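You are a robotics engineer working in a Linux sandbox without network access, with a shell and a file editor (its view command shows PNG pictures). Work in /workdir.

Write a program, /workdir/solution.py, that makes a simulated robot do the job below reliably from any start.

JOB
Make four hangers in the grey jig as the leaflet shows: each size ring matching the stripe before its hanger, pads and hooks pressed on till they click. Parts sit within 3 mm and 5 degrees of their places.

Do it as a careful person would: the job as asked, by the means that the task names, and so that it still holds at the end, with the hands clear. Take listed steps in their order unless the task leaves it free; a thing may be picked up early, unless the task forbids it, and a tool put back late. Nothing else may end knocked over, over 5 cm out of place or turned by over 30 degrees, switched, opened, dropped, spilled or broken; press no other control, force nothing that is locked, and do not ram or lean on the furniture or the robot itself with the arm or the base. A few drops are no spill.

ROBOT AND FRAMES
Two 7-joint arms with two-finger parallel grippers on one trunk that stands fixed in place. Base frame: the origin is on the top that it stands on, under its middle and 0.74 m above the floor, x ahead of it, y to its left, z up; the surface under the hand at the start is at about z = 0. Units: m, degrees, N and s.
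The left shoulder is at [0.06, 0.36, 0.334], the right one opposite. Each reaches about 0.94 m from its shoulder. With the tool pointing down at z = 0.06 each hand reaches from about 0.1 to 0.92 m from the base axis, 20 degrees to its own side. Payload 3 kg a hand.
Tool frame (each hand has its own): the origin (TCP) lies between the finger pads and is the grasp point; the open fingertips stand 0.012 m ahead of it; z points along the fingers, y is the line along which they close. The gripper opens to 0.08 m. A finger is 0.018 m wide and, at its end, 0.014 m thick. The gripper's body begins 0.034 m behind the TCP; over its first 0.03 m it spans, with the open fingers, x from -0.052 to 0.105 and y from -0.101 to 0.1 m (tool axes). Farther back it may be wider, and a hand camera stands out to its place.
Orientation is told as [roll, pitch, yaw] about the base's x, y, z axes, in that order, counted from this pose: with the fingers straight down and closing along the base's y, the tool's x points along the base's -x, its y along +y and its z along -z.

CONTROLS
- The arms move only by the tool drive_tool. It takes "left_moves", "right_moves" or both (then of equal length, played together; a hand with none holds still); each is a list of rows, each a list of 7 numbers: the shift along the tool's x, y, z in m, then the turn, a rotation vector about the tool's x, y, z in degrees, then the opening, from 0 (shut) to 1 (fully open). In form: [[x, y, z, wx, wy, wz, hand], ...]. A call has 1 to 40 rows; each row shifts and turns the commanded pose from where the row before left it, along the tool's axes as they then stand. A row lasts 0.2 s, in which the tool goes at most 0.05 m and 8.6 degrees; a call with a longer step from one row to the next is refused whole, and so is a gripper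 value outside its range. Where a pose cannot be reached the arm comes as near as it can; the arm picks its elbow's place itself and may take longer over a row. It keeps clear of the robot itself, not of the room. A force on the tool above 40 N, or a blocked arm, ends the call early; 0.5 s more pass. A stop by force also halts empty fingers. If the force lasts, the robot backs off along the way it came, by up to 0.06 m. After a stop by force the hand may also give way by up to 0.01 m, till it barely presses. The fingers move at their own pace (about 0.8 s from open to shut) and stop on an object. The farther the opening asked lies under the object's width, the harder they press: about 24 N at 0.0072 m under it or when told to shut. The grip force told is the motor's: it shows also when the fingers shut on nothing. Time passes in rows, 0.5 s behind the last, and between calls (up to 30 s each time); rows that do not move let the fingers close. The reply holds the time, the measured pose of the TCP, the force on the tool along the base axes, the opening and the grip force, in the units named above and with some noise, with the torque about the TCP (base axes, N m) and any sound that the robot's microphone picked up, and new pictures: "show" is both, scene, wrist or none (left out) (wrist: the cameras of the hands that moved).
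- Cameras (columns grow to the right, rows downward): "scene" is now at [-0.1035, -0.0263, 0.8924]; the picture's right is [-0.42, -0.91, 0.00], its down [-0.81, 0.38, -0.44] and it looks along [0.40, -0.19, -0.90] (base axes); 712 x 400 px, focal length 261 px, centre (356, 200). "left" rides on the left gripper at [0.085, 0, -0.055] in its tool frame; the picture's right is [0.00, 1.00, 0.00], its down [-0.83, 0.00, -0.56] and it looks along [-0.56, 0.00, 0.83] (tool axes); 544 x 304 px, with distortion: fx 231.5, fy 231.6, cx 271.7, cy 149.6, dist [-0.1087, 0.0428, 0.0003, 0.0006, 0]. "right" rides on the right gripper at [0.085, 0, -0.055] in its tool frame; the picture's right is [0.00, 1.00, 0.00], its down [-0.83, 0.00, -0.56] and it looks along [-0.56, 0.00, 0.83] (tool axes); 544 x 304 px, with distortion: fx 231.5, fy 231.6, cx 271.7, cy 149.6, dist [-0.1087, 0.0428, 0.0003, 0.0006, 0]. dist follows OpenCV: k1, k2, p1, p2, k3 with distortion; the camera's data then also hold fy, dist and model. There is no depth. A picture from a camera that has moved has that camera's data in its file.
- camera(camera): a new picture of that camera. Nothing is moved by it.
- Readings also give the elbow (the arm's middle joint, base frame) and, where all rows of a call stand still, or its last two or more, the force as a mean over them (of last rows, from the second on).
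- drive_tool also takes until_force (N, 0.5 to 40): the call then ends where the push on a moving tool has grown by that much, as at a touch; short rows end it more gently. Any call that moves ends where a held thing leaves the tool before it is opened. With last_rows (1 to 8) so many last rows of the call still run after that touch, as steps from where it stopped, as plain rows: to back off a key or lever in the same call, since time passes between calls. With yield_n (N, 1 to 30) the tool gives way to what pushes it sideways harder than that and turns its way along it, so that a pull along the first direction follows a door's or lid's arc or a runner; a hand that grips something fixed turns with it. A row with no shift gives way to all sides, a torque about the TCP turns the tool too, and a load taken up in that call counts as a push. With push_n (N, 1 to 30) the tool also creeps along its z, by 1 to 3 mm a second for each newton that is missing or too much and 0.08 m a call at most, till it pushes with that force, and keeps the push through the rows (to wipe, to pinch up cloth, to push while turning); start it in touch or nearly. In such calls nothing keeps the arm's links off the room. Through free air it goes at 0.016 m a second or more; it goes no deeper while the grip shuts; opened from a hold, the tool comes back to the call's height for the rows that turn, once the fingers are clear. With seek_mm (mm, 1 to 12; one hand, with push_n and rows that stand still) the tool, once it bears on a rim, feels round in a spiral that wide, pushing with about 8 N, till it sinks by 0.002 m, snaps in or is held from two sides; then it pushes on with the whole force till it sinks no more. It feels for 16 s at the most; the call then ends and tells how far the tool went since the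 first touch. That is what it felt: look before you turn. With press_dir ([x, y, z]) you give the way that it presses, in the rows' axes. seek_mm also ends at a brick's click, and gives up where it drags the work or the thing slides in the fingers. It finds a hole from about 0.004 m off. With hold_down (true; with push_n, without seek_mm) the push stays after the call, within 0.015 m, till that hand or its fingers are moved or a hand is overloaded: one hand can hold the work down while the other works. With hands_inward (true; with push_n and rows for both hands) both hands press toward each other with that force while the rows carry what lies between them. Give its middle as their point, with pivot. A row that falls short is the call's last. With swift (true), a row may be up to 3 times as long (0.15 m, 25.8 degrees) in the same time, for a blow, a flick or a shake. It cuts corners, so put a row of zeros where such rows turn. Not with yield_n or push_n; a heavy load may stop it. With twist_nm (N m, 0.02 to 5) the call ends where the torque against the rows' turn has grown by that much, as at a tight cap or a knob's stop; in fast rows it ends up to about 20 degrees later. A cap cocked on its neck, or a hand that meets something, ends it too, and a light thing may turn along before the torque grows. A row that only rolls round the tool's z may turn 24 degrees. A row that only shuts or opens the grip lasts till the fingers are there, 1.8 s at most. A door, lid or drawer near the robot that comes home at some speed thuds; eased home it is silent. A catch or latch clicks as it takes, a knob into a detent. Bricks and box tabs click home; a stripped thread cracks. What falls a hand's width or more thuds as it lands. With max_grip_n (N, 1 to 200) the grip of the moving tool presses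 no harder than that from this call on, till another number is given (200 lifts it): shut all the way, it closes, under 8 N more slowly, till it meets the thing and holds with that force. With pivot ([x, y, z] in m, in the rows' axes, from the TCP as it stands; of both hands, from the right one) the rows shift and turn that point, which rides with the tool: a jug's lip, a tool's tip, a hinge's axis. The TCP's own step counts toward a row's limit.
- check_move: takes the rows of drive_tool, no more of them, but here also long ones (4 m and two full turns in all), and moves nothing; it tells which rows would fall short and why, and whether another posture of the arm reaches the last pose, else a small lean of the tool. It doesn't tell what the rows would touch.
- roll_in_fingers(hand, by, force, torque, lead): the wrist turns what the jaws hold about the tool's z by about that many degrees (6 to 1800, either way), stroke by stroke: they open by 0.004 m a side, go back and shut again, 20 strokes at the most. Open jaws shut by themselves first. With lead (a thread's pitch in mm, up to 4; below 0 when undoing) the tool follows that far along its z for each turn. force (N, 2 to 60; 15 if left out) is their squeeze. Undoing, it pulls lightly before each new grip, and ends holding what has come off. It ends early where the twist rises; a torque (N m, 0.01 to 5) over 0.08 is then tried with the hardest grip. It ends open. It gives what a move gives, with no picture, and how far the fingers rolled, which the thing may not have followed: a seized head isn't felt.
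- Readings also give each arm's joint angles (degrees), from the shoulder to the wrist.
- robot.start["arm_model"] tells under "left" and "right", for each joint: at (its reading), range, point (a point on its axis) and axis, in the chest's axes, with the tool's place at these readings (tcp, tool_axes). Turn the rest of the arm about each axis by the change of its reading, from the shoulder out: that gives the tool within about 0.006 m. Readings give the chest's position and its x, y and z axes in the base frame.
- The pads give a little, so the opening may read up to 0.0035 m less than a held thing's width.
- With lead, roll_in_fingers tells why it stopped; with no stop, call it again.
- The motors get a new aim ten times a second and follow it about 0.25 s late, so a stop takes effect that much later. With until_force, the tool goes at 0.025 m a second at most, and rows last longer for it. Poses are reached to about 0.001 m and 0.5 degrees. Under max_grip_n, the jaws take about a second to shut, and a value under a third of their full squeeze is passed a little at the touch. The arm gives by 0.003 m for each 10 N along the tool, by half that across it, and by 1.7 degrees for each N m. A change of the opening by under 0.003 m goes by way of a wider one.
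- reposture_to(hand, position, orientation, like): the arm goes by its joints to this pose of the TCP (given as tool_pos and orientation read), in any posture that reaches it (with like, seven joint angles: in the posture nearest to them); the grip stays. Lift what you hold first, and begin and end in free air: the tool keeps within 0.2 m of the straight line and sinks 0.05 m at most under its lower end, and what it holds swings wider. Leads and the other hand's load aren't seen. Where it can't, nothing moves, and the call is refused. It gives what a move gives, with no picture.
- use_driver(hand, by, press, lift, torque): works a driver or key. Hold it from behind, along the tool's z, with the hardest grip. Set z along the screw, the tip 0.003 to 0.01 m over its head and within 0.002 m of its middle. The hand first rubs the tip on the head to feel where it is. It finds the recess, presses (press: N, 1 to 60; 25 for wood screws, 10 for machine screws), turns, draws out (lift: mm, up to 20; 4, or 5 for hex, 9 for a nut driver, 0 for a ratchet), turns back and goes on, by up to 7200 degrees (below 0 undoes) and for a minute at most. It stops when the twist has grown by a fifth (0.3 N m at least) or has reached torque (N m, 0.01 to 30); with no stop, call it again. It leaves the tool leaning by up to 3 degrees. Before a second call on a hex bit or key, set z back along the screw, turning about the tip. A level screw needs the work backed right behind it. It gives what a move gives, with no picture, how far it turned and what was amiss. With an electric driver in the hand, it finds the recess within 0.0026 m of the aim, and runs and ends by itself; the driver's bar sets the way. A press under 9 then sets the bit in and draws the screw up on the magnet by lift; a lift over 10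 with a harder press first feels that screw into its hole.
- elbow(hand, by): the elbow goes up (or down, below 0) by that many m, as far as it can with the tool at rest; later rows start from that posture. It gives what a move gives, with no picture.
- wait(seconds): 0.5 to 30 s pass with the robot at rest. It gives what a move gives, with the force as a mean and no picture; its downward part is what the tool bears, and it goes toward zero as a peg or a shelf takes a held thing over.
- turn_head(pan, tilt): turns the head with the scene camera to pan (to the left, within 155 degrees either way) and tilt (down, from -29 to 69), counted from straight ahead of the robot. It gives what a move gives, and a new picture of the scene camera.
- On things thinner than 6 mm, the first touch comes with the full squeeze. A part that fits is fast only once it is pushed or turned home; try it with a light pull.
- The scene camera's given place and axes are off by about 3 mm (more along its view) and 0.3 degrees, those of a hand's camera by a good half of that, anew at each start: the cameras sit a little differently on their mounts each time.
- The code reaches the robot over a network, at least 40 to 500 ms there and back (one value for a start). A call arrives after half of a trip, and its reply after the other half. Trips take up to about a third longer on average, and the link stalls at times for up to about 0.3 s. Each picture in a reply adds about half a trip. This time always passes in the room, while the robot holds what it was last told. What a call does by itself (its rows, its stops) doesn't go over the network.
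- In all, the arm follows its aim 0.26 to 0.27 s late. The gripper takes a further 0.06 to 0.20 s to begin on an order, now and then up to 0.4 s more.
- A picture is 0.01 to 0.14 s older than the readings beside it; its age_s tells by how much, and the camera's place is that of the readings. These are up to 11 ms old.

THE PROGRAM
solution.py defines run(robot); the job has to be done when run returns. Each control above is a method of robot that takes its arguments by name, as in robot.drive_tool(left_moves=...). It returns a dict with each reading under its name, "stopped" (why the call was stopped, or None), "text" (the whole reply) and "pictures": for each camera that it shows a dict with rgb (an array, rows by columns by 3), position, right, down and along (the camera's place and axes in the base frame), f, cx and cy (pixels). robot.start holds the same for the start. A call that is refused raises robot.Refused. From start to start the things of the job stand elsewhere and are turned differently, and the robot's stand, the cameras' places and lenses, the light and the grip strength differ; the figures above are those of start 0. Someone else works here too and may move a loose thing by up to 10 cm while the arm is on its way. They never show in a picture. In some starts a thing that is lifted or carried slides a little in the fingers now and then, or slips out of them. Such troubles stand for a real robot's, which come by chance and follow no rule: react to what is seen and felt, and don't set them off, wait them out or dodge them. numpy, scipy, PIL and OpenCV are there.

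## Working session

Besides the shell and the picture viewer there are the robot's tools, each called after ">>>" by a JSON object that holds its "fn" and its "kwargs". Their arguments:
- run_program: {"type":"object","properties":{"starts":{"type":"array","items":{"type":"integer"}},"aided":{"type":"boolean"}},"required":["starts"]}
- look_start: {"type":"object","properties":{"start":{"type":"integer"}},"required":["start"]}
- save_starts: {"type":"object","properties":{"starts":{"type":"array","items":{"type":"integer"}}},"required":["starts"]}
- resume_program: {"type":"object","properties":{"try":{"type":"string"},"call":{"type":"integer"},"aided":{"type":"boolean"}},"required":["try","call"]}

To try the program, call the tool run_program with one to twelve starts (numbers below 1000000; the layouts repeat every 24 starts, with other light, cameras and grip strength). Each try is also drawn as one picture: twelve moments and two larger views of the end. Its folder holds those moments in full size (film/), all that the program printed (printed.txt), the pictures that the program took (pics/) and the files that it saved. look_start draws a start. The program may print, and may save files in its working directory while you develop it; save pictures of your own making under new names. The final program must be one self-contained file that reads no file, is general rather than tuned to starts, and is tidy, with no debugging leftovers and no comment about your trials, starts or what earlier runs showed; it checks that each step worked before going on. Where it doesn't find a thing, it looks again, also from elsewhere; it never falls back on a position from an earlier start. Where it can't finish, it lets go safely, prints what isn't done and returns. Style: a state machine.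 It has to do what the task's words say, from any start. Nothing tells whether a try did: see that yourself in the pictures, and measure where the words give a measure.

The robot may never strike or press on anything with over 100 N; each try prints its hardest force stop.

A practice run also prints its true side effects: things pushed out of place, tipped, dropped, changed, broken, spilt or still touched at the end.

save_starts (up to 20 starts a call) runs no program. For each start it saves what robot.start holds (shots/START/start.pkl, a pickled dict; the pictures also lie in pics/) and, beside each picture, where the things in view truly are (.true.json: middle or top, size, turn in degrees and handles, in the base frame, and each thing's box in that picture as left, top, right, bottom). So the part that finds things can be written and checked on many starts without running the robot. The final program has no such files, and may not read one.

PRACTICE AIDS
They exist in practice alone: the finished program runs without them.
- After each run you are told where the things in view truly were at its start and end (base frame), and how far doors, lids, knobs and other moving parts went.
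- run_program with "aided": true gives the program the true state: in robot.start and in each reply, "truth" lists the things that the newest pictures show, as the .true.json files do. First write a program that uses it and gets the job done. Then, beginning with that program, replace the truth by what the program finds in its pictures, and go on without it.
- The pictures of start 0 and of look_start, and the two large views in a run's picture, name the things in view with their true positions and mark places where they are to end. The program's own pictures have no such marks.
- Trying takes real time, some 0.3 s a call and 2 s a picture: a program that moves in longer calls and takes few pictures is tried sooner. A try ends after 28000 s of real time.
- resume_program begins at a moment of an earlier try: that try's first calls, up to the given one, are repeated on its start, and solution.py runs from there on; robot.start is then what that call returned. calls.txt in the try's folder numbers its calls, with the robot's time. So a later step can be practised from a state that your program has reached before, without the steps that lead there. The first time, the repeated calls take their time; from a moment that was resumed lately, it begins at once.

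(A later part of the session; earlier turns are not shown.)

```bash
cd /workdir && cat src/d_kin.py src/f_world.py
```

```text
# ------------------------------------------------------------------------------------------------ arm kinematics

UPPER_ARM, ELBOW_OFFSET, FOREARM, WRIST_OFFSET, HAND_LENGTH = 0.316, 0.0825, 0.384, 0.088, 0.207
JOINT_FRAMES = [pose(), pose(axes=turn(X, -90)), pose((0, -UPPER_ARM, 0), turn(X, 90)),
                pose((ELBOW_OFFSET, 0, 0), turn(X, 90)), pose((-ELBOW_OFFSET, FOREARM, 0), turn(X, -90)),
                pose(axes=turn(X, 90)), pose((WRIST_OFFSET, 0, 0), turn(X, 90))]

# Balls that cover the links: joint frame (7 is the tool's), x, y, z, radius.
BALLS = np.array(
    [(0, 0, -0.07, 0, 0.06), (1, 0, 0, 0.07, 0.06), (1, 0, 0, 0, 0.06), (1, 0, -0.07, 0.04, 0.058),
     (1, 0, -0.14, 0, 0.06), (2, 0, 0, -0.1, 0.06), (2, 0.03, 0.04, -0.04, 0.055), (3, 0, 0, -0.055, 0.056),
     (3, 0, 0, 0.055, 0.056), (3, -0.06, 0.06, 0.02, 0.058),
     (4, 0, 0, -0.26, 0.058), (4, 0, 0.02, -0.2, 0.055), (4, 0, 0.075, -0.14, 0.036), (4, 0, 0.085, -0.08, 0.038),
     (4, 0, 0.075, 0, 0.055), (5, 0, 0, 0, 0.055), (5, 0.088, 0.03, 0, 0.054), (5, 0.088, -0.03, 0, 0.05),
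     (7, 0, 0, -0.13, 0.048), (7, 0, 0.07, -0.13, 0.03), (7, 0, -0.07, -0.13, 0.03), (7, 0.092, 0, -0.068, 0.023),
     (7, -0.038, 0, -0.066, 0.026)]
    + [(7, 0, y, z, 0.03) for y in np.linspace(-0.082, 0.082, 6) for z in (-0.057, -0.098)]
    + [(7, 0, y, -0.006, 0.022) for y in np.linspace(-0.045, 0.045, 5)])
UPPER_BALLS, FOREARM_BALLS, OUTER_BALLS, HAND_BALLS = slice(0, 6), slice(10, 14), slice(13, None), slice(19, None)
LINK_BALLS, MOVING_BALLS = slice(5, 19), slice(5, None)


def about_z(angles):
    frames = np.tile(np.eye(4), (len(angles), 1, 1))
    frames[:, 0, 0] = frames[:, 1, 1] = np.cos(angles)
    frames[:, 1, 0] = np.sin(angles)
    frames[:, 0, 1] = -np.sin(angles)
    return frames


def ball_gap(a, b):
    """The least gap between two sets of balls (..., n, 4)."""
    apart = norm(a[..., :, None, :3] - b[..., None, :, :3]) - a[..., :, None, 3] - b[..., None, :, 3]
    return apart.min((-1, -2))


class Kinematics:
    """Forward and inverse kinematics of one arm, in the degrees of its joint readings."""

    def __init__(self, side, start):
        model = start["arm_model"][side]
        mirror = -1 if side == "left" else 1
        self.shoulder = np.add(model["point"][0], start["chest position"])
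        self.low, self.high = np.array(model["range"], float).T
        self.sign = np.array([mirror, 1, mirror, -1, mirror, -1, mirror])
        self.zero = np.array([0, 0, 0, 0, 0, 180, 180])

    def frames(self, joints):
        """The seven joint frames and the tool's frame for each row of joint angles."""
        angles = np.radians(np.atleast_2d(joints) * self.sign + self.zero)
        frames = [pose(self.shoulder)]
        for joint, angle in zip(JOINT_FRAMES, angles.T):
            frames.append(frames[-1] @ joint @ about_z(angle))
        return np.stack(frames[1:] + [frames[-1] @ pose((0, 0, HAND_LENGTH))], axis=1)

    def tool(self, joints):
        return self.frames(joints)[0, 7]

    def balls(self, joints, table=BALLS):
        frames = self.frames(joints)[:, table[:, 0].astype(int)]
        centres = np.einsum("nkij,kj->nki", frames[..., :3, :3], table[:, 1:4]) + frames[..., :3, 3]
        return np.concatenate([centres, np.broadcast_to(table[:, 4:], centres.shape[:2] + (1,))], axis=2)

    def slack(self, joints):
        return np.minimum(joints - self.low, self.high - joints)

    def postures(self, tool):
        """The postures with an untwisted upper arm that reach a tool frame, at small steps of the last joint."""
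        last = np.radians(np.arange(self.low[6], self.high[6], 2.0) * self.sign[6] + self.zero[6])
        wrist = tool @ pose((0, 0, -HAND_LENGTH)) @ about_z(-last) @ inverse(JOINT_FRAMES[6])
        back = np.einsum("nji,nj->ni", wrist[:, :3, :3], self.shoulder - wrist[:, :3, 3])
        upper, fore = np.hypot(UPPER_ARM, ELBOW_OFFSET), np.hypot(FOREARM, ELBOW_OFFSET)
        found = []
        with np.errstate(invalid="ignore", divide="ignore"):
            inner = np.arccos((upper ** 2 + fore ** 2 - norm(back) ** 2) / (2 * upper * fore))
            q4 = inner - np.pi - np.arctan(ELBOW_OFFSET / UPPER_ARM) - np.arctan(ELBOW_OFFSET / FOREARM)
            side = ELBOW_OFFSET * (1 - np.cos(q4)) - UPPER_ARM * np.sin(q4)
            along = ELBOW_OFFSET * np.sin(q4) - UPPER_ARM * np.cos(q4) - FOREARM
            twist = np.arcsin(back[:, 2] / side)
            for q5 in (twist, np.pi - twist):
                q6 = np.arctan2(along, side * np.cos(q5)) - np.arctan2(back[:, 1], back[:, 0])
                lower = (JOINT_FRAMES[3] @ about_z(q4) @ JOINT_FRAMES[4] @ about_z(q5) @ JOINT_FRAMES[5] @ about_z(q6))
                axes = wrist[:, :3, :3] @ lower[:, :3, :3].transpose(0, 2, 1)
                for way in (1, -1):
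                    q1 = np.arctan2(way * axes[:, 1, 2], way * axes[:, 0, 2])
                    q3 = np.arctan2(way * axes[:, 2, 1], -way * axes[:, 2, 0])
                    found.append(np.column_stack([q1, way * np.arccos(axes[:, 2, 2]), q3, q4, q5, q6, last]))
        joints = (np.degrees(np.vstack(found)) - self.zero) * self.sign
        joints = joints[np.isfinite(joints).all(1)]
        joints = (joints - self.low) % 360 + self.low
        return joints[(self.slack(joints).min(1) > 0) & (abs(joints[:, 2]) < 90)]

    def follow(self, joints, goals):
        """The postures through which the least joint motion leads along straight lines through tool frames."""
        path = [joints]
        for goal in goals:
            start = self.tool(path[-1])
            shift, rotation = goal[:3, 3] - start[:3, 3], spin_of(goal[:3, :3] @ start[:3, :3].T)
            count = int(max(norm(shift) / 0.02, norm(rotation) / 0.1)) + 1
            for part in list(np.arange(1, count + 1) / count) + [1.0]:
                aim = pose(start[:3, 3] + part * shift, spin(part * rotation) @ start[:3, :3])
                path.append(self.step_toward(path[-1], aim))
            if norm(self.tool(path[-1])[:3, 3] - goal[:3, 3]) > 0.001:
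                return None

    def step_toward(self, joints, aim):
        frames = self.frames(joints)[0]
        axes, here = frames[:7, :3, 2], frames[7]
        jacobian = np.hstack([np.cross(axes, here[:3, 3] - frames[:7, :3, 3]), axes]).T
        error = np.concatenate([aim[:3, 3] - here[:3, 3], spin_of(aim[:3, :3] @ here[:3, :3].T)])
        change = jacobian.T @ np.linalg.solve(jacobian @ jacobian.T + 1e-5 * np.eye(6), error)
        return joints + np.degrees(change) * self.sign


# ------------------------------------------------------------------------------------------ the model of the room

KIT = {("body", ""): 4, ("pad", ""): 8, ("hook", ""): 4, **{("ring", colour): 1 for colour in HUES}}


class World:
    """All that the robot has to keep clear of."""

    def __init__(self, shoulders):
        self.mounts = [Thing("post", POST, pose(), 0.003)]
        self.mounts += [Thing("column", COLUMN, pose((x, y, 0))) for x, y, _ in shoulders]
        self.keep_outs = [Thing("keep-out", KEEP_OUT, pose((x, y, 0)), 0) for x, y, _ in shoulders]
        self.table = Thing("table", TABLE, pose(), 0.001)
        self.jig = None
        self.room, self.boards, self.parts = [], [], []

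    def set_jig(self, frame):
        self.jig = Thing("jig", JIG, frame, 0.001)
        self.room = [Thing("leaflet", LEAFLET, frame, 0.008), Thing("boxes", BOXES, frame, 0.0015),
                     Thing("clothes", CLOTHES, frame, 0.003)]
        self.room += [Thing("wall", shape, frame, 0.01) for shape in (WALLS, SHELF, RAIL)]

    @property
    def supports(self):
        return [self.table] + self.boards + ([self.jig] if self.jig else [])

    def missing(self, name):
        """How many such parts of the kit have not been found."""
        return KIT[name] - sum(part.name == name for part in self.parts)

    def without(self, *parts):
        world = copy.copy(self)
        world.parts = [part for part in self.parts if part not in parts]
        return world

    def things(self, *left_out):
        return [thing for thing in self.mounts + self.supports + self.room + self.parts if thing not in left_out]

    def near(self, point, reach, *left_out):
        distances = {thing: thing.distance(point) for thing in self.things(*left_out)}
        return sorted((thing for thing in distances if distances[thing] < reach), key=distances.get)

    def screens(self, point, *left_out):
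        """The things that may hide a place from a camera."""
        return [thing for thing in self.near(point, 0.16, *left_out)
                if thing.kind not in ("table", "wall", "clothes", "leaflet")]

    def gaps(self, balls, *left_out):
        """For each row of balls, the least gap to a thing."""
        flat = balls.reshape(-1, 4)
        gaps = np.full(len(flat), 0.05)
        for thing in self.things(*left_out):
            local = to_local(thing.frame, flat[:, :3])
            radii = flat[:, 3] + SELF_ROOM * (thing.kind == "column")
            close = (abs(local - thing.shape.middle) - thing.shape.half).max(1) - radii < gaps
            if close.any():
                gaps[close] = np.minimum(gaps[close], thing.shape.distance(local[close]) - radii[close])
        return gaps.reshape(balls.shape[:-1]).min(-1)

    def overhang(self, points, far_side=True):
        """How far points lie outside the free part of the table top; negative within it."""
        flat = to_local(self.jig.frame, points)[..., :2]
        return np.maximum(TABLE_SPAN[0] - flat, flat - TABLE_SPAN[1] - (not far_side, 0)).max(-1)

    def floor(self, points):
        """The heights of the supports under points."""
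        above, below = 100 * Z, points * (1, 1, 0)
        return 100 * (1 - np.min([thing.shape.entry(to_local(thing.frame, above), to_local(thing.frame, below))[0]
                                  for thing in self.supports], axis=0))

    def free_spots(self, part, count=3):
        """Level places with the most room round them, not far from a part."""
        xs, ys = (np.arange(low + 0.07, high - 0.07, 0.02) for low, high in TABLE_SPAN.T)
        spots = to_world(self.jig.frame, [(x, y, 0) for x in xs for y in ys])
        spots[:, 2] = self.floor(spots)
        level = spots[:, 2] < 0.01
        for offset in lathe([(14, 0), (28, 0), (part.shape.radius / MM + 12, 0)], 10):
            level &= abs(self.floor(spots + offset) - spots[:, 2]) < MM
        spots = spots[level]
        rooms = [thing.distance(spots + 0.015 * Z) / (0.13 if thing.top[2] > 0.035 else 0.06)
                 for thing in self.things(part, *self.supports)]
        rooms += [mount.distance(spots + 0.1 * Z) / 0.25 for mount in self.mounts if mount.kind == "column"]
        costs = norm(spots - part.middle) - np.minimum(np.min(rooms, axis=0), 1)
        chosen = []
        for spot in spots[np.argsort(costs)]:
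            if len(chosen) < count and all(norm(spot - other) > 0.15 for other in chosen):
                chosen.append(spot)
        return chosen
```

```bash
cd /workdir && cat src/m_arm.py
```

```text
# -------------------------------------------------------------------------------------------------------- arms

FULL_OPENING = 0.08
TRAVEL_GAP = 0.012
PARKED = np.array([-60.0, -40, 0, 150, 0, 70, -45])


class Trouble(Exception):
    """A step that did not go as planned."""


class Arm:
    """One arm with its gripper and camera: it plans its own postures and paths and carries them out."""

    def __init__(self, robot, side, kinematics, world):
        self.robot, self.side, self.kinematics, self.world = robot, side, kinematics, world
        self.lens = Lens()
        self.other = None
        self.held, self.hold = None, None
        self.opening = FULL_OPENING
        self.way_back, self.barred, self.clicks = [], [], 0
        self.read(robot.start)

    def read(self, reply):
        axes = Rotation.from_euler("xyz", reply[f"{self.side}_orientation"], degrees=True).as_matrix() @ DOWN
        self.tool = pose(reply[f"{self.side}_tool_pos"], axes)
        self.joints = np.array(reply[f"{self.side}_joint angles"], float)
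        self.width = reply[f"{self.side}_width"]
        self.clicks += "snap" in reply.get("heard", "")
        return reply

    def look(self):
        """Takes a picture. The camera's pose tells the tool's more exactly than the readings do."""
        view = View(self.robot.camera(camera=self.side)["pictures"][self.side], self.lens)
        self.tool = view.told @ inverse(CAMERA_MOUNT)
        view.blockers.append(hand_at(self.tool, self.width, with_palm=False))
        return view

    # Planning.

    def ball_table(self, part, hold):
        if part is None:
            return BALLS
        balls = PART_BALLS[part.kind]
        return np.vstack([BALLS, np.column_stack([np.full(len(balls), 7), to_world(hold, balls[:, :3]), balls[:, 3]])])

    def gaps(self, postures, which, part=None, hold=None, beside=None):
        """The room that each posture leaves, with a part in the hand and the other arm in a given posture."""
        balls = self.kinematics.balls(postures, self.ball_table(part, hold))
        other = self.other.kinematics.balls(PARKED if beside is None else beside)
        return np.minimum.reduce([self.world.gaps(balls[:, which], part), ball_gap(balls, other) - 2 * SELF_ROOM,
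                                  ball_gap(balls[:, UPPER_BALLS], balls[:, OUTER_BALLS]) - SELF_ROOM,
                                  ball_gap(balls[:, FOREARM_BALLS], balls[:, HAND_BALLS]) + TRAVEL_GAP])

    def strain(self, postures):
        """A cost that grows near the joints' limits, with a low elbow and with a twisted forearm."""
        limits = (12 / np.maximum(self.kinematics.slack(postures), 0.1)).sum(-1)
        return limits + ((postures[..., [1, 2, 4]] / (70, 90, 80)) ** 2).sum(-1)

    def way_out(self, frames, near, part=None, hold=None):
        """The cost of straight moves through the tool frames, and the posture at the last, which lies in free air."""
        postures = self.kinematics.postures(frames[0])
        costs = self.strain(postures) + abs(postures - near).max(1) / 120
        order = np.argsort(costs)[:60:2]
        if not len(order):
            return np.inf, None
        for index in order[self.gaps(postures[order], LINK_BALLS) > TRAVEL_GAP][:9:3]:
            path = self.kinematics.follow(postures[index], frames[1:])
            if (path is not None and self.kinematics.slack(path).min() > 2
                    and all(abs(path[-1] - barred).max() > 12 for barred in self.barred)
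                    and self.gaps(path, LINK_BALLS).min() > TRAVEL_GAP
                    and self.gaps(path[-1], MOVING_BALLS, part, hold)[0] > TRAVEL_GAP + 0.002):
                return costs[index] + self.strain(path).max() - self.strain(path[0]), path[-1]
        return np.inf, None

    def is_free(self, start, goal, over_table):
        path = np.linspace(start, goal, int(abs(goal - start).max() / 2.5) + 2)
        places = self.kinematics.frames(path)[:, 7, :3, 3]
        if over_table:
            overhang = self.world.overhang(places)
            if overhang.max() > max(overhang[0], overhang[-1], -0.04) + 0.005:
                return False
        gaps = self.gaps(path, MOVING_BALLS, self.held, self.hold, self.other.joints)
        return (gaps >= np.minimum(TRAVEL_GAP, gaps[0] - 0.002 + 0.1 * norm(places - places[0]))).all()

    def waypoints(self, goal, extra):
        """Postures above both ends of a journey, above its middle, drawn in toward the shoulder, and some at random."""
        ends = [self.joints, goal]
        tools = [self.kinematics.tool(end) for end in ends]
        halfway = self.kinematics.tool(np.mean(ends, 0))
        middle = pose((tools[0][:3, 3] + tools[1][:3, 3]) / 2, halfway[:3, :3])
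        starts = list(zip(ends, tools)) + [(np.mean(ends, 0), middle), (np.mean(ends, 0), halfway)]
        paths = [self.kinematics.follow(joints, [shifted(tool, by)]) for joints, tool in starts
                 for by in (0.05 * Z, 0.12 * Z, 0.05 * (Z - X), 0.12 * (Z - X), -0.1 * X, -0.2 * X)]
        found = [path[-1] for path in paths if path is not None]
        found += [np.r_[end[0] + end[2], PARKED[1:6], end[6]] for end in ends] + [PARKED]
        random = np.random.default_rng(0)
        found += list(random.choice(np.array(found), extra) + random.normal(size=(extra, 7)) * (20, 15, 10, 20, 20, 20, 40))
        found = np.array([joints for joints in found if self.kinematics.slack(joints).min() > 2])
        return found[self.gaps(found, MOVING_BALLS, self.held, self.hold, self.other.joints) > TRAVEL_GAP]

    def route(self, goal, over_table=False, extra=0):
        if self.is_free(self.joints, goal, over_table):
            return [goal]
        nodes = np.vstack([self.joints, goal, self.waypoints(goal, extra)])
        effort = 50 + abs(nodes[:, None] - nodes).max(2) + 0.2 * abs(nodes[:, None] - nodes).sum(2)
        queue, reached = [(0, 0, [0])], set()
        while queue:
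            _, spent, trail = heapq.heappop(queue)
            last = trail[-1]
            if last in reached or len(trail) > 1 and not self.is_free(nodes[trail[-2]], nodes[last], over_table):
                continue
            if last == 1:
                return list(nodes[trail[1:]])
            reached.add(last)
            for node in set(range(len(nodes))) - reached:
                total = spent + effort[last, node]
                heapq.heappush(queue, (total + effort[node, 1] * (node != 1), total, trail + [node]))
        return None

    # Moving.

    def bar(self, posture, why):
        """Keeps later plans away from a posture that turned out to be of no use."""
        self.barred.append(posture)
        return Trouble(f"the {self.side} arm {why}")

    def travel(self, goal):
        """Goes to a posture through free air. A held part stays above the table where that is possible."""
        if abs(goal - self.joints).max() < 0.3:
            return
        route = (self.held and self.route(goal, over_table=True)) or self.route(goal) or self.route(goal, extra=120)
        if not (route and all(self.swing(posture) for posture in route)):
            raise self.bar(goal, "has no free path")

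    def swing(self, goal, splits=3):
        """A move by the joints, halved where the robot would not take it whole. Returns whether it got there."""
        tools = self.kinematics.frames(np.linspace(self.joints, goal, 20))[:, 7]
        places, ups = tools[:, :3, 3], tools[:, 2, :3]
        wide = (norm(places - np.linspace(places[0], places[-1], 20)).max() > 0.17
                or places[:, 2].min() < places[[0, -1], 2].min() - 0.04
                or self.held and norm(ups - np.linspace(ups[0], ups[-1], 20)).max() > 0.15)
        if not (wide and splits):
            angles = Rotation.from_matrix(tools[-1, :3, :3] @ DOWN).as_euler("xyz", degrees=True)
            with suppress(self.robot.Refused):
                reply = self.read(self.robot.reposture_to(hand=self.side, position=places[-1].tolist(),
                                                          orientation=angles.tolist(), like=goal.tolist()))
                if reply["stopped"]:
                    raise Trouble(reply["stopped"])
                return True
        return splits > 0 and self.swing((self.joints + goal) / 2, splits - 1) and self.swing(goal, splits - 1)

    def park(self):
        if abs(self.joints - PARKED).max() > 5:
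            self.travel(PARKED)

    def rows(self, frames, step):
        rows, here = [], self.tool
        for frame in frames:
            shift, rotation = frame[:3, 3] - here[:3, 3], spin_of(inverse(here) @ frame)
            count = min(int(max(norm(shift) / step, np.degrees(norm(rotation)) / 8)) + 1, 40 // len(frames))
            for k in range(count):
                axes = here[:3, :3] @ spin(rotation * k / count)
                rows.append([*(shift @ axes / count), *(np.degrees(rotation) / count), self.opening / FULL_OPENING])
            here = frame
        return np.array(rows).tolist()

    def drive(self, rows, **options):
        try:
            return self.read(self.robot.drive_tool(**{f"{self.side}_moves": rows}, **options))
        except self.robot.Refused as refusal:
            raise Trouble(f"a move of the {self.side} hand was refused: {refusal}") from refusal

    def can_glide(self, frames):
        return "every row is in reach" in self.robot.check_move(**{f"{self.side}_moves": self.rows(frames, 0.03)})

    def glide(self, frames, step=0.03):
        """Straight moves through free air."""
        reply = self.drive(self.rows(frames, step))
        if reply["stopped"] or norm(self.tool[:3, 3] - frames[-1][:3, 3]) > 0.015:
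            raise Trouble(reply["stopped"] or f"the {self.side} hand fell short")

    def withdraw(self):
        """Goes back out to free air the way that the hand came in."""
        frames, self.way_back = [frame for frame in self.way_back if frame[2, 3] > self.tool[2, 3] + MM], []
        if frames:
            self.glide(frames, 0.02)

    def feel(self, frames, force, step=0.005):
        """Slow straight moves that end at a touch."""
        return self.drive(self.rows(frames, step), until_force=force)

    def ease_to(self, frame):
        """A slow straight move on which nothing is meant to be touched."""
        self.feel([frame], 4)
        if norm(self.tool[:3, 3] - frame[:3, 3]) > 0.005:
            raise Trouble(f"the {self.side} hand met something")

    def stay(self, count=1, **options):
        return self.drive([[0, 0, 0, 0, 0, 0, self.opening / FULL_OPENING]] * count, **options)

    def set_fingers(self, opening):
        self.opening = min(opening, FULL_OPENING)
        return self.stay()

    def aim(self, target, distance, unlike=(), yaws=range(0, 360, 30), pitches=(0, 17, 34, 55), hidden_by=()):
        """The cost and posture of the best view of a target from another side than the given views."""
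        best = (np.inf, None)
        options = []
        marks = target + 0.008 * np.vstack([X, -X, Y, -Y, Z])
        for yaw, pitch in itertools.product(yaws, pitches):
            tool = pose(target, tool_axes(yaw, pitch)) @ pose(-to_world(CAMERA_MOUNT, distance * Z))
            eye = (tool @ CAMERA_MOUNT)[:3, 3]
            apart = min([angle_between(eye - target, view.eye - target) for view in unlike], default=90)
            hidden = np.any([thing.hides(eye, marks) for thing in hidden_by], axis=0).mean()
            cost = max(0, 45 - apart) / 5 + 20 * hidden + max(0, 30 - angle_between(eye - target, Z)) / 20
            options.append((cost, norm(spin_of(inverse(self.tool) @ tool)), tool))
        for cost, turning, tool in sorted(options, key=lambda option: option[0] + option[1] / 3):
            if cost + turning / 3 + 2 > best[0]:
                break
            effort, posture = self.way_out([tool], self.joints)
            best = min(best, (cost + effort, posture), key=lambda option: option[0])
        return best

    def view(self, target, distances, **wishes):
        """Takes a picture of a target from a good place, if there is one: a list of one view or none."""
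        for _ in range(3):
            best = (np.inf, None)
            for distance in distances:
                if best[0] > 8:
                    best = min(best, self.aim(target, distance, **wishes), key=lambda option: option[0])
            if best[1] is None:
                break
            with suppress(Trouble):
                self.travel(best[1])
                return [self.look()]
        return []
```

```bash
cd /workdir && cat src/n_plan.py
```

```text
# ------------------------------------------------------------------------------------------------ grasp planning

PITCHES = (0, -12, 12, -24, 24, -31, -35, 35, 44, 52, 57, 60)
STEEPEST = 56
CARRY_HEIGHT = 0.085
EASY_APPROACH = 1.7
ROUGH_LEEWAY = {"pad": 0.007, "ring": 0.0035, "hook": 0.001}
TURNS_IN_SEAT = {"body": (0, 180), "pad": (0, 180), "ring": range(0, 360, 30), "hook": (0,)}


@dataclass(eq=False)
class Seat:
    """The place of one part: in the jig, or on the body in another seat."""
    label: str
    name: tuple
    place: np.ndarray
    under: "Seat" = None
    part: Thing = None

    @property
    def frame(self):
        return self.under.part.frame @ self.place if self.under else self.place


@dataclass
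class Grasp:
    """The frames of tool and part, the point gripped and the part's width there. A rough grasp may turn the part."""
    cost: float
    tool: np.ndarray
    frame: np.ndarray
    point: np.ndarray
    width: float
    rough: bool

    @property
    def hold(self):
        return inverse(self.tool) @ self.frame

    @property
    def slant(self):
        return angle_between(-self.tool[:3, 2], self.frame[:3, 2])

    @property
    def can_seat(self):
        return self.slant < STEEPEST and not self.rough


@dataclass
class Approach:
    """Tool frames from a contact out to free air, the opening of the empty hand, and the posture at the outer end."""
    cost: float
    frames: list
    opening: float
    posture: np.ndarray
    seat: Seat = None


def grips(part):
    """Where a part can be gripped, in its own frame: cost, point, closing line, width, and whether only roughly."""
    level_lines = [turn(Z, angle)[:, 0] @ part.frame[:3, :3] for angle in range(0, 180, 10)]
    diameters = list(unit(np.cross(Z, level_lines))) if abs(part.tilt - 90) > 30 else []
    if abs(part.tilt - 90) < 85:
        diameters += [turn(Z, angle) @ unit(np.cross(Z, part.frame[2, :3])) for angle in (0, -10, 10)]
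    found = {"body": [(0, 55, Y, 12), (3, 76, X, 8)],
             "pad": [(0, 11, Y, 20.6), (1, 11, X, 40), (2, 9, Z, 18)],
             "ring": [(0, 6, line, 22) for line in diameters] + [(2, 6, Z, 12)],
             "hook": [(0, 61, Y, 5.4), (1, 67, Y, 5.4)] + [(2, 12, line, 15.6) for line in diameters]}[part.kind]
    for cost, height, line, width in found:
        yield cost, height * MM * Z, line, width * MM, False
    if part.kind != "body":
        point = part.shape.middle + 0.003 * part.frame[2, :3]
        if part.kind == "hook":
            point = (0.063 if part.tilt < 60 else 0.05) * Z
        between = part.shape.points[norm(part.shape.points - point) < 0.026]
        for line in level_lines:
            yield 5, point, line, 2 * abs((between - point) @ line).max(), True


def grasps(part):
    """Ways to take a part, the best first. The fingertips stay above its foot, both as it lies and when set upright."""
    found = []
    corners = to_world(part.frame, part.shape.corners)
    sides_up = [part.frame] + [part.frame @ pose(2 * part.shape.middle, turn(X, 180))] * (part.kind == "ring")
    for (cost, point, line, width, rough), side in itertools.product(grips(part), (1, -1)):
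        point, line = to_world(part.frame, point), side * part.frame[:3, :3] @ line
        if abs(line[2]) > 0.7:
            continue
        ahead = unit(np.cross(line, -Z))
        straight = np.column_stack([ahead, line, np.cross(ahead, line)])
        inward = -part.frame[:3, 2] @ straight
        for pitch in PITCHES + (np.degrees(np.arctan(inward[0] / (inward[2] + 1e-9))),) * (2 < part.tilt < 178):
            axes = straight @ turn(Y, pitch)
            frame = min(sides_up, key=lambda option: option[:3, 2] @ axes[:, 2])
            lean, slant = angle_between(-axes[:, 2], Z), angle_between(-axes[:, 2], frame[:3, 2])
            place = point.copy()
            for up in [Z] + [frame[:3, 2]] * (slant < STEEPEST and not rough):
                tips = place @ up + (FINGERTIP @ axes.T @ up).min()
                place += up * max(0, (corners @ up).min() + 1.5 * MM - tips)
            if lean < STEEPEST + 5 * rough:
                price = cost + (lean / 40) ** 2 + (min(slant, STEEPEST) / 35) ** 2
                found.append(Grasp(price, pose(place, axes), frame, point, width, rough))
    return sorted(found, key=lambda grasp: grasp.cost)


def eased(grasp, things, leeway):
    """The grasp, shifted within the finger pads as little as gives the hand room; or None."""
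    ahead = unit(grasp.tool[:3, 0] * (1, 1, 0))
    shifts = np.array([aside * ahead + lift * Z for aside in range(-20, 21, 2) for lift in (0, 2, 4.5, 7, 8.5)]) * MM
    across, _, deep = to_local(grasp.tool, grasp.point - shifts).T
    costs = norm(shifts) / 0.005 + 400 * (np.maximum(deep - 0.009, 0) + np.maximum(abs(across) - 0.006, 0))
    usable = np.maximum(abs(across) - 0.0085, deep - 0.0115) < leeway
    points = to_world(grasp.tool, hand_at(grasp.tool, grasp.width + 0.005).shape.corners)
    for thing in things:
        if usable.any():
            usable[usable] = thing.distance(points + shifts[usable, None]).min(1) > thing.margin
    while usable.any():
        index = np.where(usable, costs, np.inf).argmin()
        hand = hand_at(shifted(grasp.tool, shifts[index]), grasp.width + 0.005)
        lack = next((lack for lack in (thing.margin - hand.gap(thing) for thing in things) if lack > 0), None)
        if lack is None:
            return replace(grasp, cost=grasp.cost + costs[index], tool=hand.frame)
        usable &= norm(shifts - shifts[index]) > 2 * lack
    return None


def passes(mover, frames, things, touching=False):
    """Whether a thing that rides on the tool keeps clear of others. One that starts in touch must only come no nearer."""
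    places = [place for a, b in zip(frames, frames[1:])
              for place in np.linspace(a[:3, 3], b[:3, 3], int(norm(b[:3, 3] - a[:3, 3]) / 0.012) + 2)]
    for thing in things:
        least, safe_till = None, -1
        for place in places:
            gone = norm(place - places[0])
            if gone > safe_till:
                gap = replace(mover, frame=shifted(mover.frame, place - places[0])).gap(thing)
                if least is None:
                    least = min(gap - 1.5 * MM, thing.margin) if touching else thing.margin
                if gap < least:
                    return False
                safe_till = gone + 0.7 * (gap - least)
    return True


def hover_above(arm, world, part, there, hold, frame, way):
    """The lowest tool frame above another from which the hand can travel, with the part or leaving it there."""
    balls = arm.ball_table(part, hold)[HAND_BALLS]
    lowest = max(CARRY_HEIGHT - replace(part, frame=frame @ hold).bottom, 0.005)
    for rise in (0, 0.015, 0.035, 0.06, 0.09, 0.12):
        hover = shifted(frame, (lowest + rise) * way / way[2])
        centres = to_world(hover, balls[:, 1:4])
        beside_part = (there.distance(centres) - balls[:, 4])[:len(BALLS[HAND_BALLS])]
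        if min(world.gaps(np.column_stack([centres, balls[:, 4]]), part), beside_part.min()) > TRAVEL_GAP + 0.004:
            return hover
    return None


def approach(arm, world, part, grasp, tool, near, seat=None):
    """A way between free air and a tool frame, both for the empty hand and for the hand with the part; or None."""
    there = replace(part, frame=tool @ grasp.hold, margin=MM)
    things = world.near(tool[:3, 3], 0.2, part)
    bounds = things + world.keep_outs + [there]
    if not (len(arm.kinematics.postures(tool)) and passes(hand_at(tool, grasp.width + 0.005), [tool, tool], bounds)):
        return None
    up, back = unit(Z - tool[:3, 1] * tool[2, 1]), -tool[:3, 2]
    ways = [(up, Z)] + [(back, then) for then in (Z, back + Z, back) if angle_between(up, back) > 5]
    for first, then in [(seat.frame[:3, 2], Z)] if seat else ways:
        frames = [tool, shifted(tool, 0.035 * first)]
        frames.append(hover_above(arm, world, part, there, grasp.hold, frames[1], then))
        if frames[2] is None or not passes(there, frames, [t for t in things if not (seat and t.gap(there) < MM)], True):
            continue
        effort, posture = arm.way_out(frames, near, part, grasp.hold)
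        for cost, play in ((0, 0.008), (0.7, 0.0045), (1, 0.019), (2, 0.0025)) if posture is not None else ():
            opening = grasp.width + 2 * play
            if opening < FULL_OPENING and passes(hand_at(tool, opening), frames, bounds):
                return Approach(cost + effort / 3, frames, opening, posture, seat)
    return None


def seat_goals(part, grasp, seats):
    """Tool frames, with their cost and seat, that put a held part into one of the seats."""
    return [(0.1 * rank, seat.frame @ pose(axes=turn(Z, yaw)) @ inverse(grasp.hold), seat)
            for rank, seat in enumerate(seats) for yaw in TURNS_IN_SEAT[part.kind] if grasp.can_seat]


def spot_goals(part, grasp, spots):
    """Tool frames, with their cost, that set a held part down on one of the spots, as near to upright as may be."""
    found = []
    steady = not grasp.rough or part.tilt < 10
    for stance in [grasp.hold[:3, :3].T] * (grasp.slant < STEEPEST) + [tool_axes(0, pitch) for pitch in (0, -33, -36, 25, 50)]:
        held = replace(part, frame=pose(axes=stance) @ grasp.hold)
        height = -min(held.bottom, hand_at(pose(axes=stance), grasp.width + 0.016, False).bottom - 1.2 * MM)
        fall = height + held.bottom
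        if part.kind in ("pad", "ring"):
            cost = held.tilt / 20 + 3 * (held.tilt > 30)
        else:
            cost = held.tilt / 4 if steady and held.tilt < 10 and fall < MM else 9 + (1 - abs(held.frame[2, 1])) * 20
        tools = about_z(np.radians(range(0, 360, 45))) @ pose(height * Z - held.middle * (X + Y), stance)
        found += [(cost + fall / 0.004 + rank / 2, tool, None) for rank, spot in enumerate(spots) for tool in pose(spot) @ tools]
    return found


def plan_picking(arm, world, part, grasp):
    """The eased grasp and its approach, or None."""
    grasp = eased(grasp, world.near(grasp.point, 0.2, part) + world.keep_outs, grasp.rough and ROUGH_LEEWAY[part.kind])
    picking = grasp and approach(arm, world, part, grasp, grasp.tool, arm.joints)
    return picking and (grasp, picking)


def can_take_again(arm, world, part):
    """Whether a part that is set down so can then be taken in a way that suits its seat."""
    part = settled(part, world)
    suited = [grasp for grasp in grasps(part) if grasp.slant < 46 and not grasp.rough][:2]
    return any(plan_picking(hand, world, part, grasp) for grasp in suited for hand in (arm, arm.other))


def plan_placing(arm, world, part, grasp, goals, near, limit=np.inf):
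    """The cheapest approach that brings a held part to one of the goals; or None."""
    here = arm.kinematics.tool(near)
    options = [(cost + norm(spin_of(inverse(here) @ tool)) / 5, tool, seat) for cost, tool, seat in goals]
    best = None
    for cost, tool, seat in sorted(options, key=lambda option: option[0])[:32]:
        if cost + EASY_APPROACH > limit:
            break
        placing = approach(arm, world, part, grasp, tool, near, seat)
        if placing and cost + placing.cost < limit:
            if not seat and not can_take_again(arm, world.without(part), replace(part, frame=tool @ grasp.hold)):
                cost += 8
            if cost + placing.cost < limit:
                best = replace(placing, cost=cost + placing.cost)
                limit = best.cost
    return best


def plan_transfer(arms, world, part, goals_for):
    """The arm, the grasp and the two approaches that bring a part to one of its goals most easily; or None."""
    best, limit, patience = None, 40, 12
    options = [(grasp.cost + min((goal[0] for goal in goals_for(grasp)), default=np.inf), grasp) for grasp in grasps(part)]
    for least, planned in sorted(options, key=lambda option: option[0]):
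        for rank, arm in enumerate(arms):
            taken = patience > 0 and least + rank + 2 * EASY_APPROACH < limit and plan_picking(arm, world, part, planned)
            if taken:
                grasp, picking = taken
                spent = grasp.cost + rank + picking.cost
                placing = plan_placing(arm, world, part, grasp, goals_for(grasp), picking.posture, limit - spent)
                patience -= 1 if best else 0.3
                if placing:
                    best, limit = (arm, grasp, picking, placing), spent + placing.cost
    return best


def in_the_way(arms, world, part, goals_for):
    """The loose parts that hinder a transfer: a list for its start and one for its end."""
    loose = [other for other in world.parts if not other.fitted and other is not part]
    plan = plan_transfer(arms, world.without(*loose), part, goals_for)
    if not plan:
        return [], []
    _, grasp, *ways = plan
    return [[other for other in loose
             if not (passes(hand_at(way.frames[0], way.opening), way.frames, [other])
                     and passes(replace(part, frame=way.frames[0] @ grasp.hold), way.frames, [other], True))]
            for way in ways]
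```

```bash
cd /workdir && head -c 29000 src/z_job.py
```

```text
# ------------------------------------------------------------------------------------------------------- the job

@dataclass
class Fitting:
    """How a kind of part goes into its seat: how deep, the force of a touch, and the pushes to try till it clicks."""
    depth: float
    touch: float
    presses: tuple = ()


FITTINGS = {"body": Fitting(0.011, 5), "pad": Fitting(0.015, 4, (15, 24)),
            "ring": Fitting(0.024, 3), "hook": Fitting(0.012, 3, (15, 24))}
SURVEY_PLACES = ((-0.13, 0.1), (0.09, 0.1), (0.09, 0.3), (0.09, 0.5), (-0.13, 0.5), (-0.13, 0.3))
MOST_SETBACKS, MOST_SEARCHES = 60, 3


def leaflet_seats(jig, colours):
    """All seats in the leaflet's order: bodies, pads, rings, hooks. Hanger 1 is the farthest."""
    bodies = [Seat(f"body of hanger {number}", ("body", ""), jig @ slot) for number, slot in enumerate(JIG_SLOTS[::-1], 1)]
    steps = [[(body, ("pad", ""), place) for body in bodies for place in PAD_SEATS],
             [(body, ("ring", colour), RING_SEAT) for body, colour in zip(bodies, colours[::-1])],
             [(body, ("hook", ""), HOOK_SEAT) for body in bodies]]
    return bodies + [Seat(body.label.replace("body", name[0]), name, place, body) for step in steps for body, name, place in step]


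class Job:
    """The state machine. Each state is a method that returns the next state; a Trouble leads to the state recover."""

    def __init__(self, robot):
        self.robot = robot
        models = {side: Kinematics(side, robot.start) for side in ("left", "right")}
        self.world = World([model.shoulder for model in models.values()])
        self.arms = [Arm(robot, side, model, self.world) for side, model in models.items()]
        self.arms[0].other, self.arms[1].other = self.arms[::-1]
        self.seats, self.setbacks, self.tried_grasps, self.searches = [], [], [], 0
        self.part = self.arm = self.grasp = self.picking = self.placing = None

    def run(self, state):
        while state:
            try:
                state = state()
            except Trouble as trouble:
                print(f"Setback in {state.__name__}: {trouble}")
                self.setbacks.append(self.part.middle if self.part else np.zeros(3))
                state = self.recover if len(self.setbacks) < MOST_SETBACKS else self.finish

    # What the states share.

    @property
    def due_seats(self):
        """The open seats of the leaflet's first unfinished step."""
        empty = [seat for seat in self.seats if not seat.part]
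        return [seat for seat in empty if seat.name[0] == empty[0].name[0]]

    def setbacks_at(self, part):
        return sum(norm(place - part.middle) < 0.02 for place in self.setbacks)

    def arms_for(self, place):
        return sorted(self.arms, key=lambda arm: abs(norm((place - arm.kinematics.shoulder)[:2]) - 0.4))

    def table_views(self):
        """Each arm's pictures of the jig and of its own half of the table; from other sides with each search."""
        views, jig = [], self.world.jig.frame
        for arm, side in zip(self.arms, (1, -1)):
            arm.other.park()
            for yaw in (-90, -170, -10):
                views += arm.view(to_world(jig, STRIPE_Z * Z), (0.23, 0.3), yaws=side * yaw + np.array([0, -20, 20]),
                                  pitches=(15, 25, 34))
            yaws = side * (np.array([0, -30, 30]) + (0, -70, 70)[self.searches % 3])
            for x, y in SURVEY_PLACES:
                tries = (arm.view(to_world(jig, (x + ahead, side * y, 0)), (0.3,), yaws=yaws, pitches=(34, 45)[:1 + (x < 0)])
                         for ahead in (0, 0.04, 0.08))
                views += next(filter(None, tries), [])
        return views

    def close_view(self, part, views):
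        """One more picture of a part, from another side than the given ones."""
        for arm in self.arms_for(part.middle):
            arm.other.park()
            found = arm.view(part.middle, (0.19, 0.23, 0.27), unlike=views, hidden_by=self.world.screens(part.middle, part))
            if found:
                return found
        return []

    def goals(self, make_goals, places):
        """The goals of the chosen part for any grasp. They cost more for a grasp like one that has failed."""
        def goals_for(grasp):
            failures = sum(norm(bad.point - grasp.point) < 0.01 and np.trace(bad.tool[:3, :3].T @ grasp.tool[:3, :3]) > 2.9
                           for bad in self.tried_grasps)
            return [(cost + 2 * failures, tool, seat) for cost, tool, seat in make_goals(self.part, grasp, places)]
        return goals_for

    def check_hold(self):
        """Makes sure that the part is still in the fingers, and takes note if it has slid there."""
        arm, part = self.arm, self.part
        if arm.width < 0.002:
            raise Trouble(f"the {part.kind} slipped out of the fingers")
        view = arm.look()
        part.frame = arm.tool @ arm.hold
        seen = replace(part)
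        fit(seen, [view], reaches=(5, 3, 2, 1.5, 1), shift_mm=(3, 0.2, 3), turn_deg=(0.3, 3, 0.3), axes=arm.tool[:3, :3])
        if norm(seen.middle - part.middle) > 0.002 and edge_support(seen, [view]) > edge_support(part, [view]) + 0.1:
            arm.hold = inverse(arm.tool) @ seen.frame

    def go_in(self, way):
        """From free air to just above a contact."""
        if not self.arm.can_glide(way.frames[1::-1]):
            raise self.arm.bar(way.posture, "cannot reach down")
        self.arm.way_back = way.frames[1:]
        self.arm.ease_to(way.frames[1])

    @property
    def goal(self):
        """The frame that the part is to have at the end of its transfer."""
        return self.placing.frames[0] @ self.grasp.hold

    # The states.

    def find_station(self):
        pictures = itertools.chain([self.robot.start["pictures"]["scene"]],
                                   (self.robot.turn_head(pan=pan, tilt=62)["pictures"]["scene"] for pan in (0, 40, -40)),
                                   (self.robot.camera(camera=arm.side)["pictures"][arm.side] for arm in self.arms))
        found = next(filter(None, (find_jig([View(picture, Lens())]) for picture in pictures)), None)
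        if not found:
            return self.finish
        self.world.set_jig(found[0])
        self.world.room.append(Thing("wall", CLUTTER, found[0]))
        return self.survey

    def survey(self):
        """Measures the jig, the cameras and the boards, and finds the parts."""
        self.arms[0].park()
        views = self.table_views()
        found = find_jig([view for view in views if norm(view.eye - self.world.jig.middle) < 0.25])
        jig = calibrate(found[0], views) if found else None
        if jig is None:
            self.searches += 1
            raise Trouble("the jig's stripes are not clear in the pictures")
        for arm in self.arms:
            balance_colours(jig, [view for view in views if view.lens is arm.lens])
        self.world.set_jig(jig)
        self.world.boards = find_boards(jig, views)
        self.seats = leaflet_seats(jig, found[1])
        update_parts(self.world, views)
        return self.choose

    def search(self):
        """Looks over the whole table again for parts that are missing."""
        if self.searches >= MOST_SEARCHES:
            return self.finish
        update_parts(self.world, self.table_views())
        self.searches += 1
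        return self.choose

    def choose(self):
        """Takes a part for the step that is due. Hooks that lie go first, while there is most room in the jig."""
        if not self.due_seats:
            return self.final_check
        names = {seat.name for seat in self.due_seats}
        parts = [part for part in self.world.parts if part.name in names and not part.fitted and self.setbacks_at(part) < 8]
        if not parts:
            return self.search
        self.part = min(parts, key=lambda part: self.setbacks_at(part) - part.certainty
                        - (part.kind == "hook" and part.tilt > 20))
        return self.inspect

    def inspect(self):
        """Looks closely at the chosen part from two sides, or from more till its pose is clear."""
        sought, views = self.part, []
        for _ in range(4):
            views += self.close_view(sought, views)
            if len(views) > 1:
                update_parts(self.world, views[-3:], sought.middle)
                near = [part for part in self.world.parts
                        if part.name == sought.name and not part.fitted and norm(part.middle - sought.middle) < 0.025]
                sought = min(near, key=lambda part: norm(part.middle - sought.middle), default=sought)
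                if near and sought.certainty > (PERHAPS if sought.kind == "body" else SURE) and (sought.tilt < 5 or len(views) > 2):
                    break
        if len(views) < 2 or sought not in self.world.parts:
            raise Trouble(f"no {sought.kind} is to be seen where it was")
        self.part = sought
        return self.plan

    def plan(self):
        """Straight into a seat if that can be done. Else the part, or what is in its way, first goes to a free spot."""
        arms, world, part = self.arms_for(self.part.middle), self.world, self.part
        to_seat = self.goals(seat_goals, [seat for seat in self.due_seats if seat.name == part.name])
        plan = plan_transfer(arms, world, part, to_seat)
        hindrances = [] if plan else in_the_way(arms, world, part, to_seat)[1]
        if not plan and not hindrances:
            to_spot = self.goals(spot_goals, world.free_spots(part))
            plan = plan_transfer(arms, world, part, to_spot)
            hindrances = [] if plan else in_the_way(arms, world, part, to_spot)[0]
        if plan:
            self.arm, self.grasp, self.picking, self.placing = plan
            return self.pick
        if hindrances and self.setbacks_at(hindrances[0]) < 4:
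            self.setbacks.append(part.middle)
            self.part = hindrances[0]
            return self.inspect
        raise Trouble(f"there is no way to take the {part.kind}")

    def pick(self):
        arm, part, grasp = self.arm, self.part, self.grasp
        self.tried_grasps.append(grasp)
        arm.other.park()
        arm.travel(self.picking.posture)
        arm.set_fingers(self.picking.opening)
        self.go_in(self.picking)
        seen = judge(replace(part), [arm.look()], self.world.without(part), level=True)
        if seen.certainty < 0.15 or norm(seen.middle - part.middle) > 0.004:
            raise Trouble(f"the {part.kind} is not where it was")
        arm.ease_to(grasp.tool)
        arm.set_fingers(0)
        if arm.width < 0.002 or not grasp.rough and abs(arm.width + 0.0005 - grasp.width) > 0.002:
            arm.set_fingers(self.picking.opening)
            raise Trouble(f"the fingers did not close on the {part.kind} as planned")
        error = inverse(arm.tool) @ grasp.tool
        arm.held, arm.hold = part, pose(error[:3, 3] * (X + Z), spin(spin_of(error) * Y)) @ grasp.hold
        return self.carry

    def carry(self):
        self.arm.withdraw()
        self.check_hold()
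        self.arm.travel(self.placing.posture)
        self.go_in(self.placing)
        self.check_hold()
        return self.insert if self.placing.seat else self.set_down

    def insert(self):
        """Lowers the part till it touches, feels for the way in if it bears on a rim, and pushes it home."""
        arm, fitting, up = self.arm, FITTINGS[self.part.kind], self.goal[:3, 2]
        clicks = arm.clicks
        for aside in (0, 0.0025, -0.0025):
            home = self.goal @ inverse(arm.hold)
            start = shifted(home, (fitting.depth + 0.004) * up + aside * np.cross(home[:3, 1], up))
            down = (-up @ home[:3, :3]).tolist()
            arm.feel([start], 6)
            arm.feel([start, shifted(start, -(fitting.depth + 0.006) * up)], fitting.touch, 0.002)
            if (arm.tool - home)[:3, 3] @ up > 0.0025:
                arm.stay(3, seek_mm=4, push_n=10, press_dir=down)
            for force in fitting.presses:
                if arm.clicks == clicks and (arm.tool - home)[:3, 3] @ up < 0.006:
                    arm.stay(8, push_n=force, press_dir=down)
            if arm.clicks > clicks if fitting.presses else (arm.tool - home)[:3, 3] @ up < 0.003:
                self.placing.seat.part, self.part.fitted, self.searches = self.part, True, 0
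                return self.release
            arm.glide([shifted(start, 0.01 * up)], 0.005)
            self.check_hold()
        raise Trouble(f"the {self.placing.seat.label} did not go home")

    def set_down(self):
        down = self.goal @ inverse(self.arm.hold)
        self.arm.feel([shifted(down, 0.006 * Z)], 3)
        self.arm.feel([shifted(down, -0.004 * Z)], 2, 0.0008)
        self.setbacks.append(self.grasp.point)
        return self.release

    def release(self):
        arm, part = self.arm, self.part
        part.frame = self.goal if part.fitted else settled(replace(part, frame=arm.tool @ arm.hold), self.world).frame
        arm.set_fingers(self.placing.opening)
        arm.held = None
        arm.withdraw()
        arm.look()
        return self.choose

    def recover(self):
        """Brings the hand back to free air. What it still holds is set down, to be taken anew."""
        arm, part = self.arm, self.part
        if arm and arm.held and arm.width < 0.002:
            part.frame = settled(replace(part, frame=arm.tool @ arm.hold), self.world).frame
            arm.held = None
        for hand in self.arms:
            hand.withdraw()
        if arm and arm.held:
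            goals = spot_goals(part, self.grasp, self.world.free_spots(part))
            self.placing = plan_placing(arm, self.world, part, self.grasp, goals, arm.joints) or self.picking
            return self.carry
        if part in self.world.parts and not part.fitted and self.setbacks_at(part) < 2:
            return self.inspect
        return self.choose if self.seats else self.survey

    def final_check(self):
        return self.finish

    def finish(self):
        """Clears the hands and tells what is not done."""
        for arm in self.arms:
            with suppress(Trouble):
                arm.withdraw()
                arm.park()
        undone = [seat.label for seat in self.seats if not seat.part] if self.seats else ["the jig was not found"]
        print("Not done: " + ", ".join(undone) if undone else "All four hangers are made.")


def run(robot):
    job = Job(robot)
    job.run(job.find_station)
```

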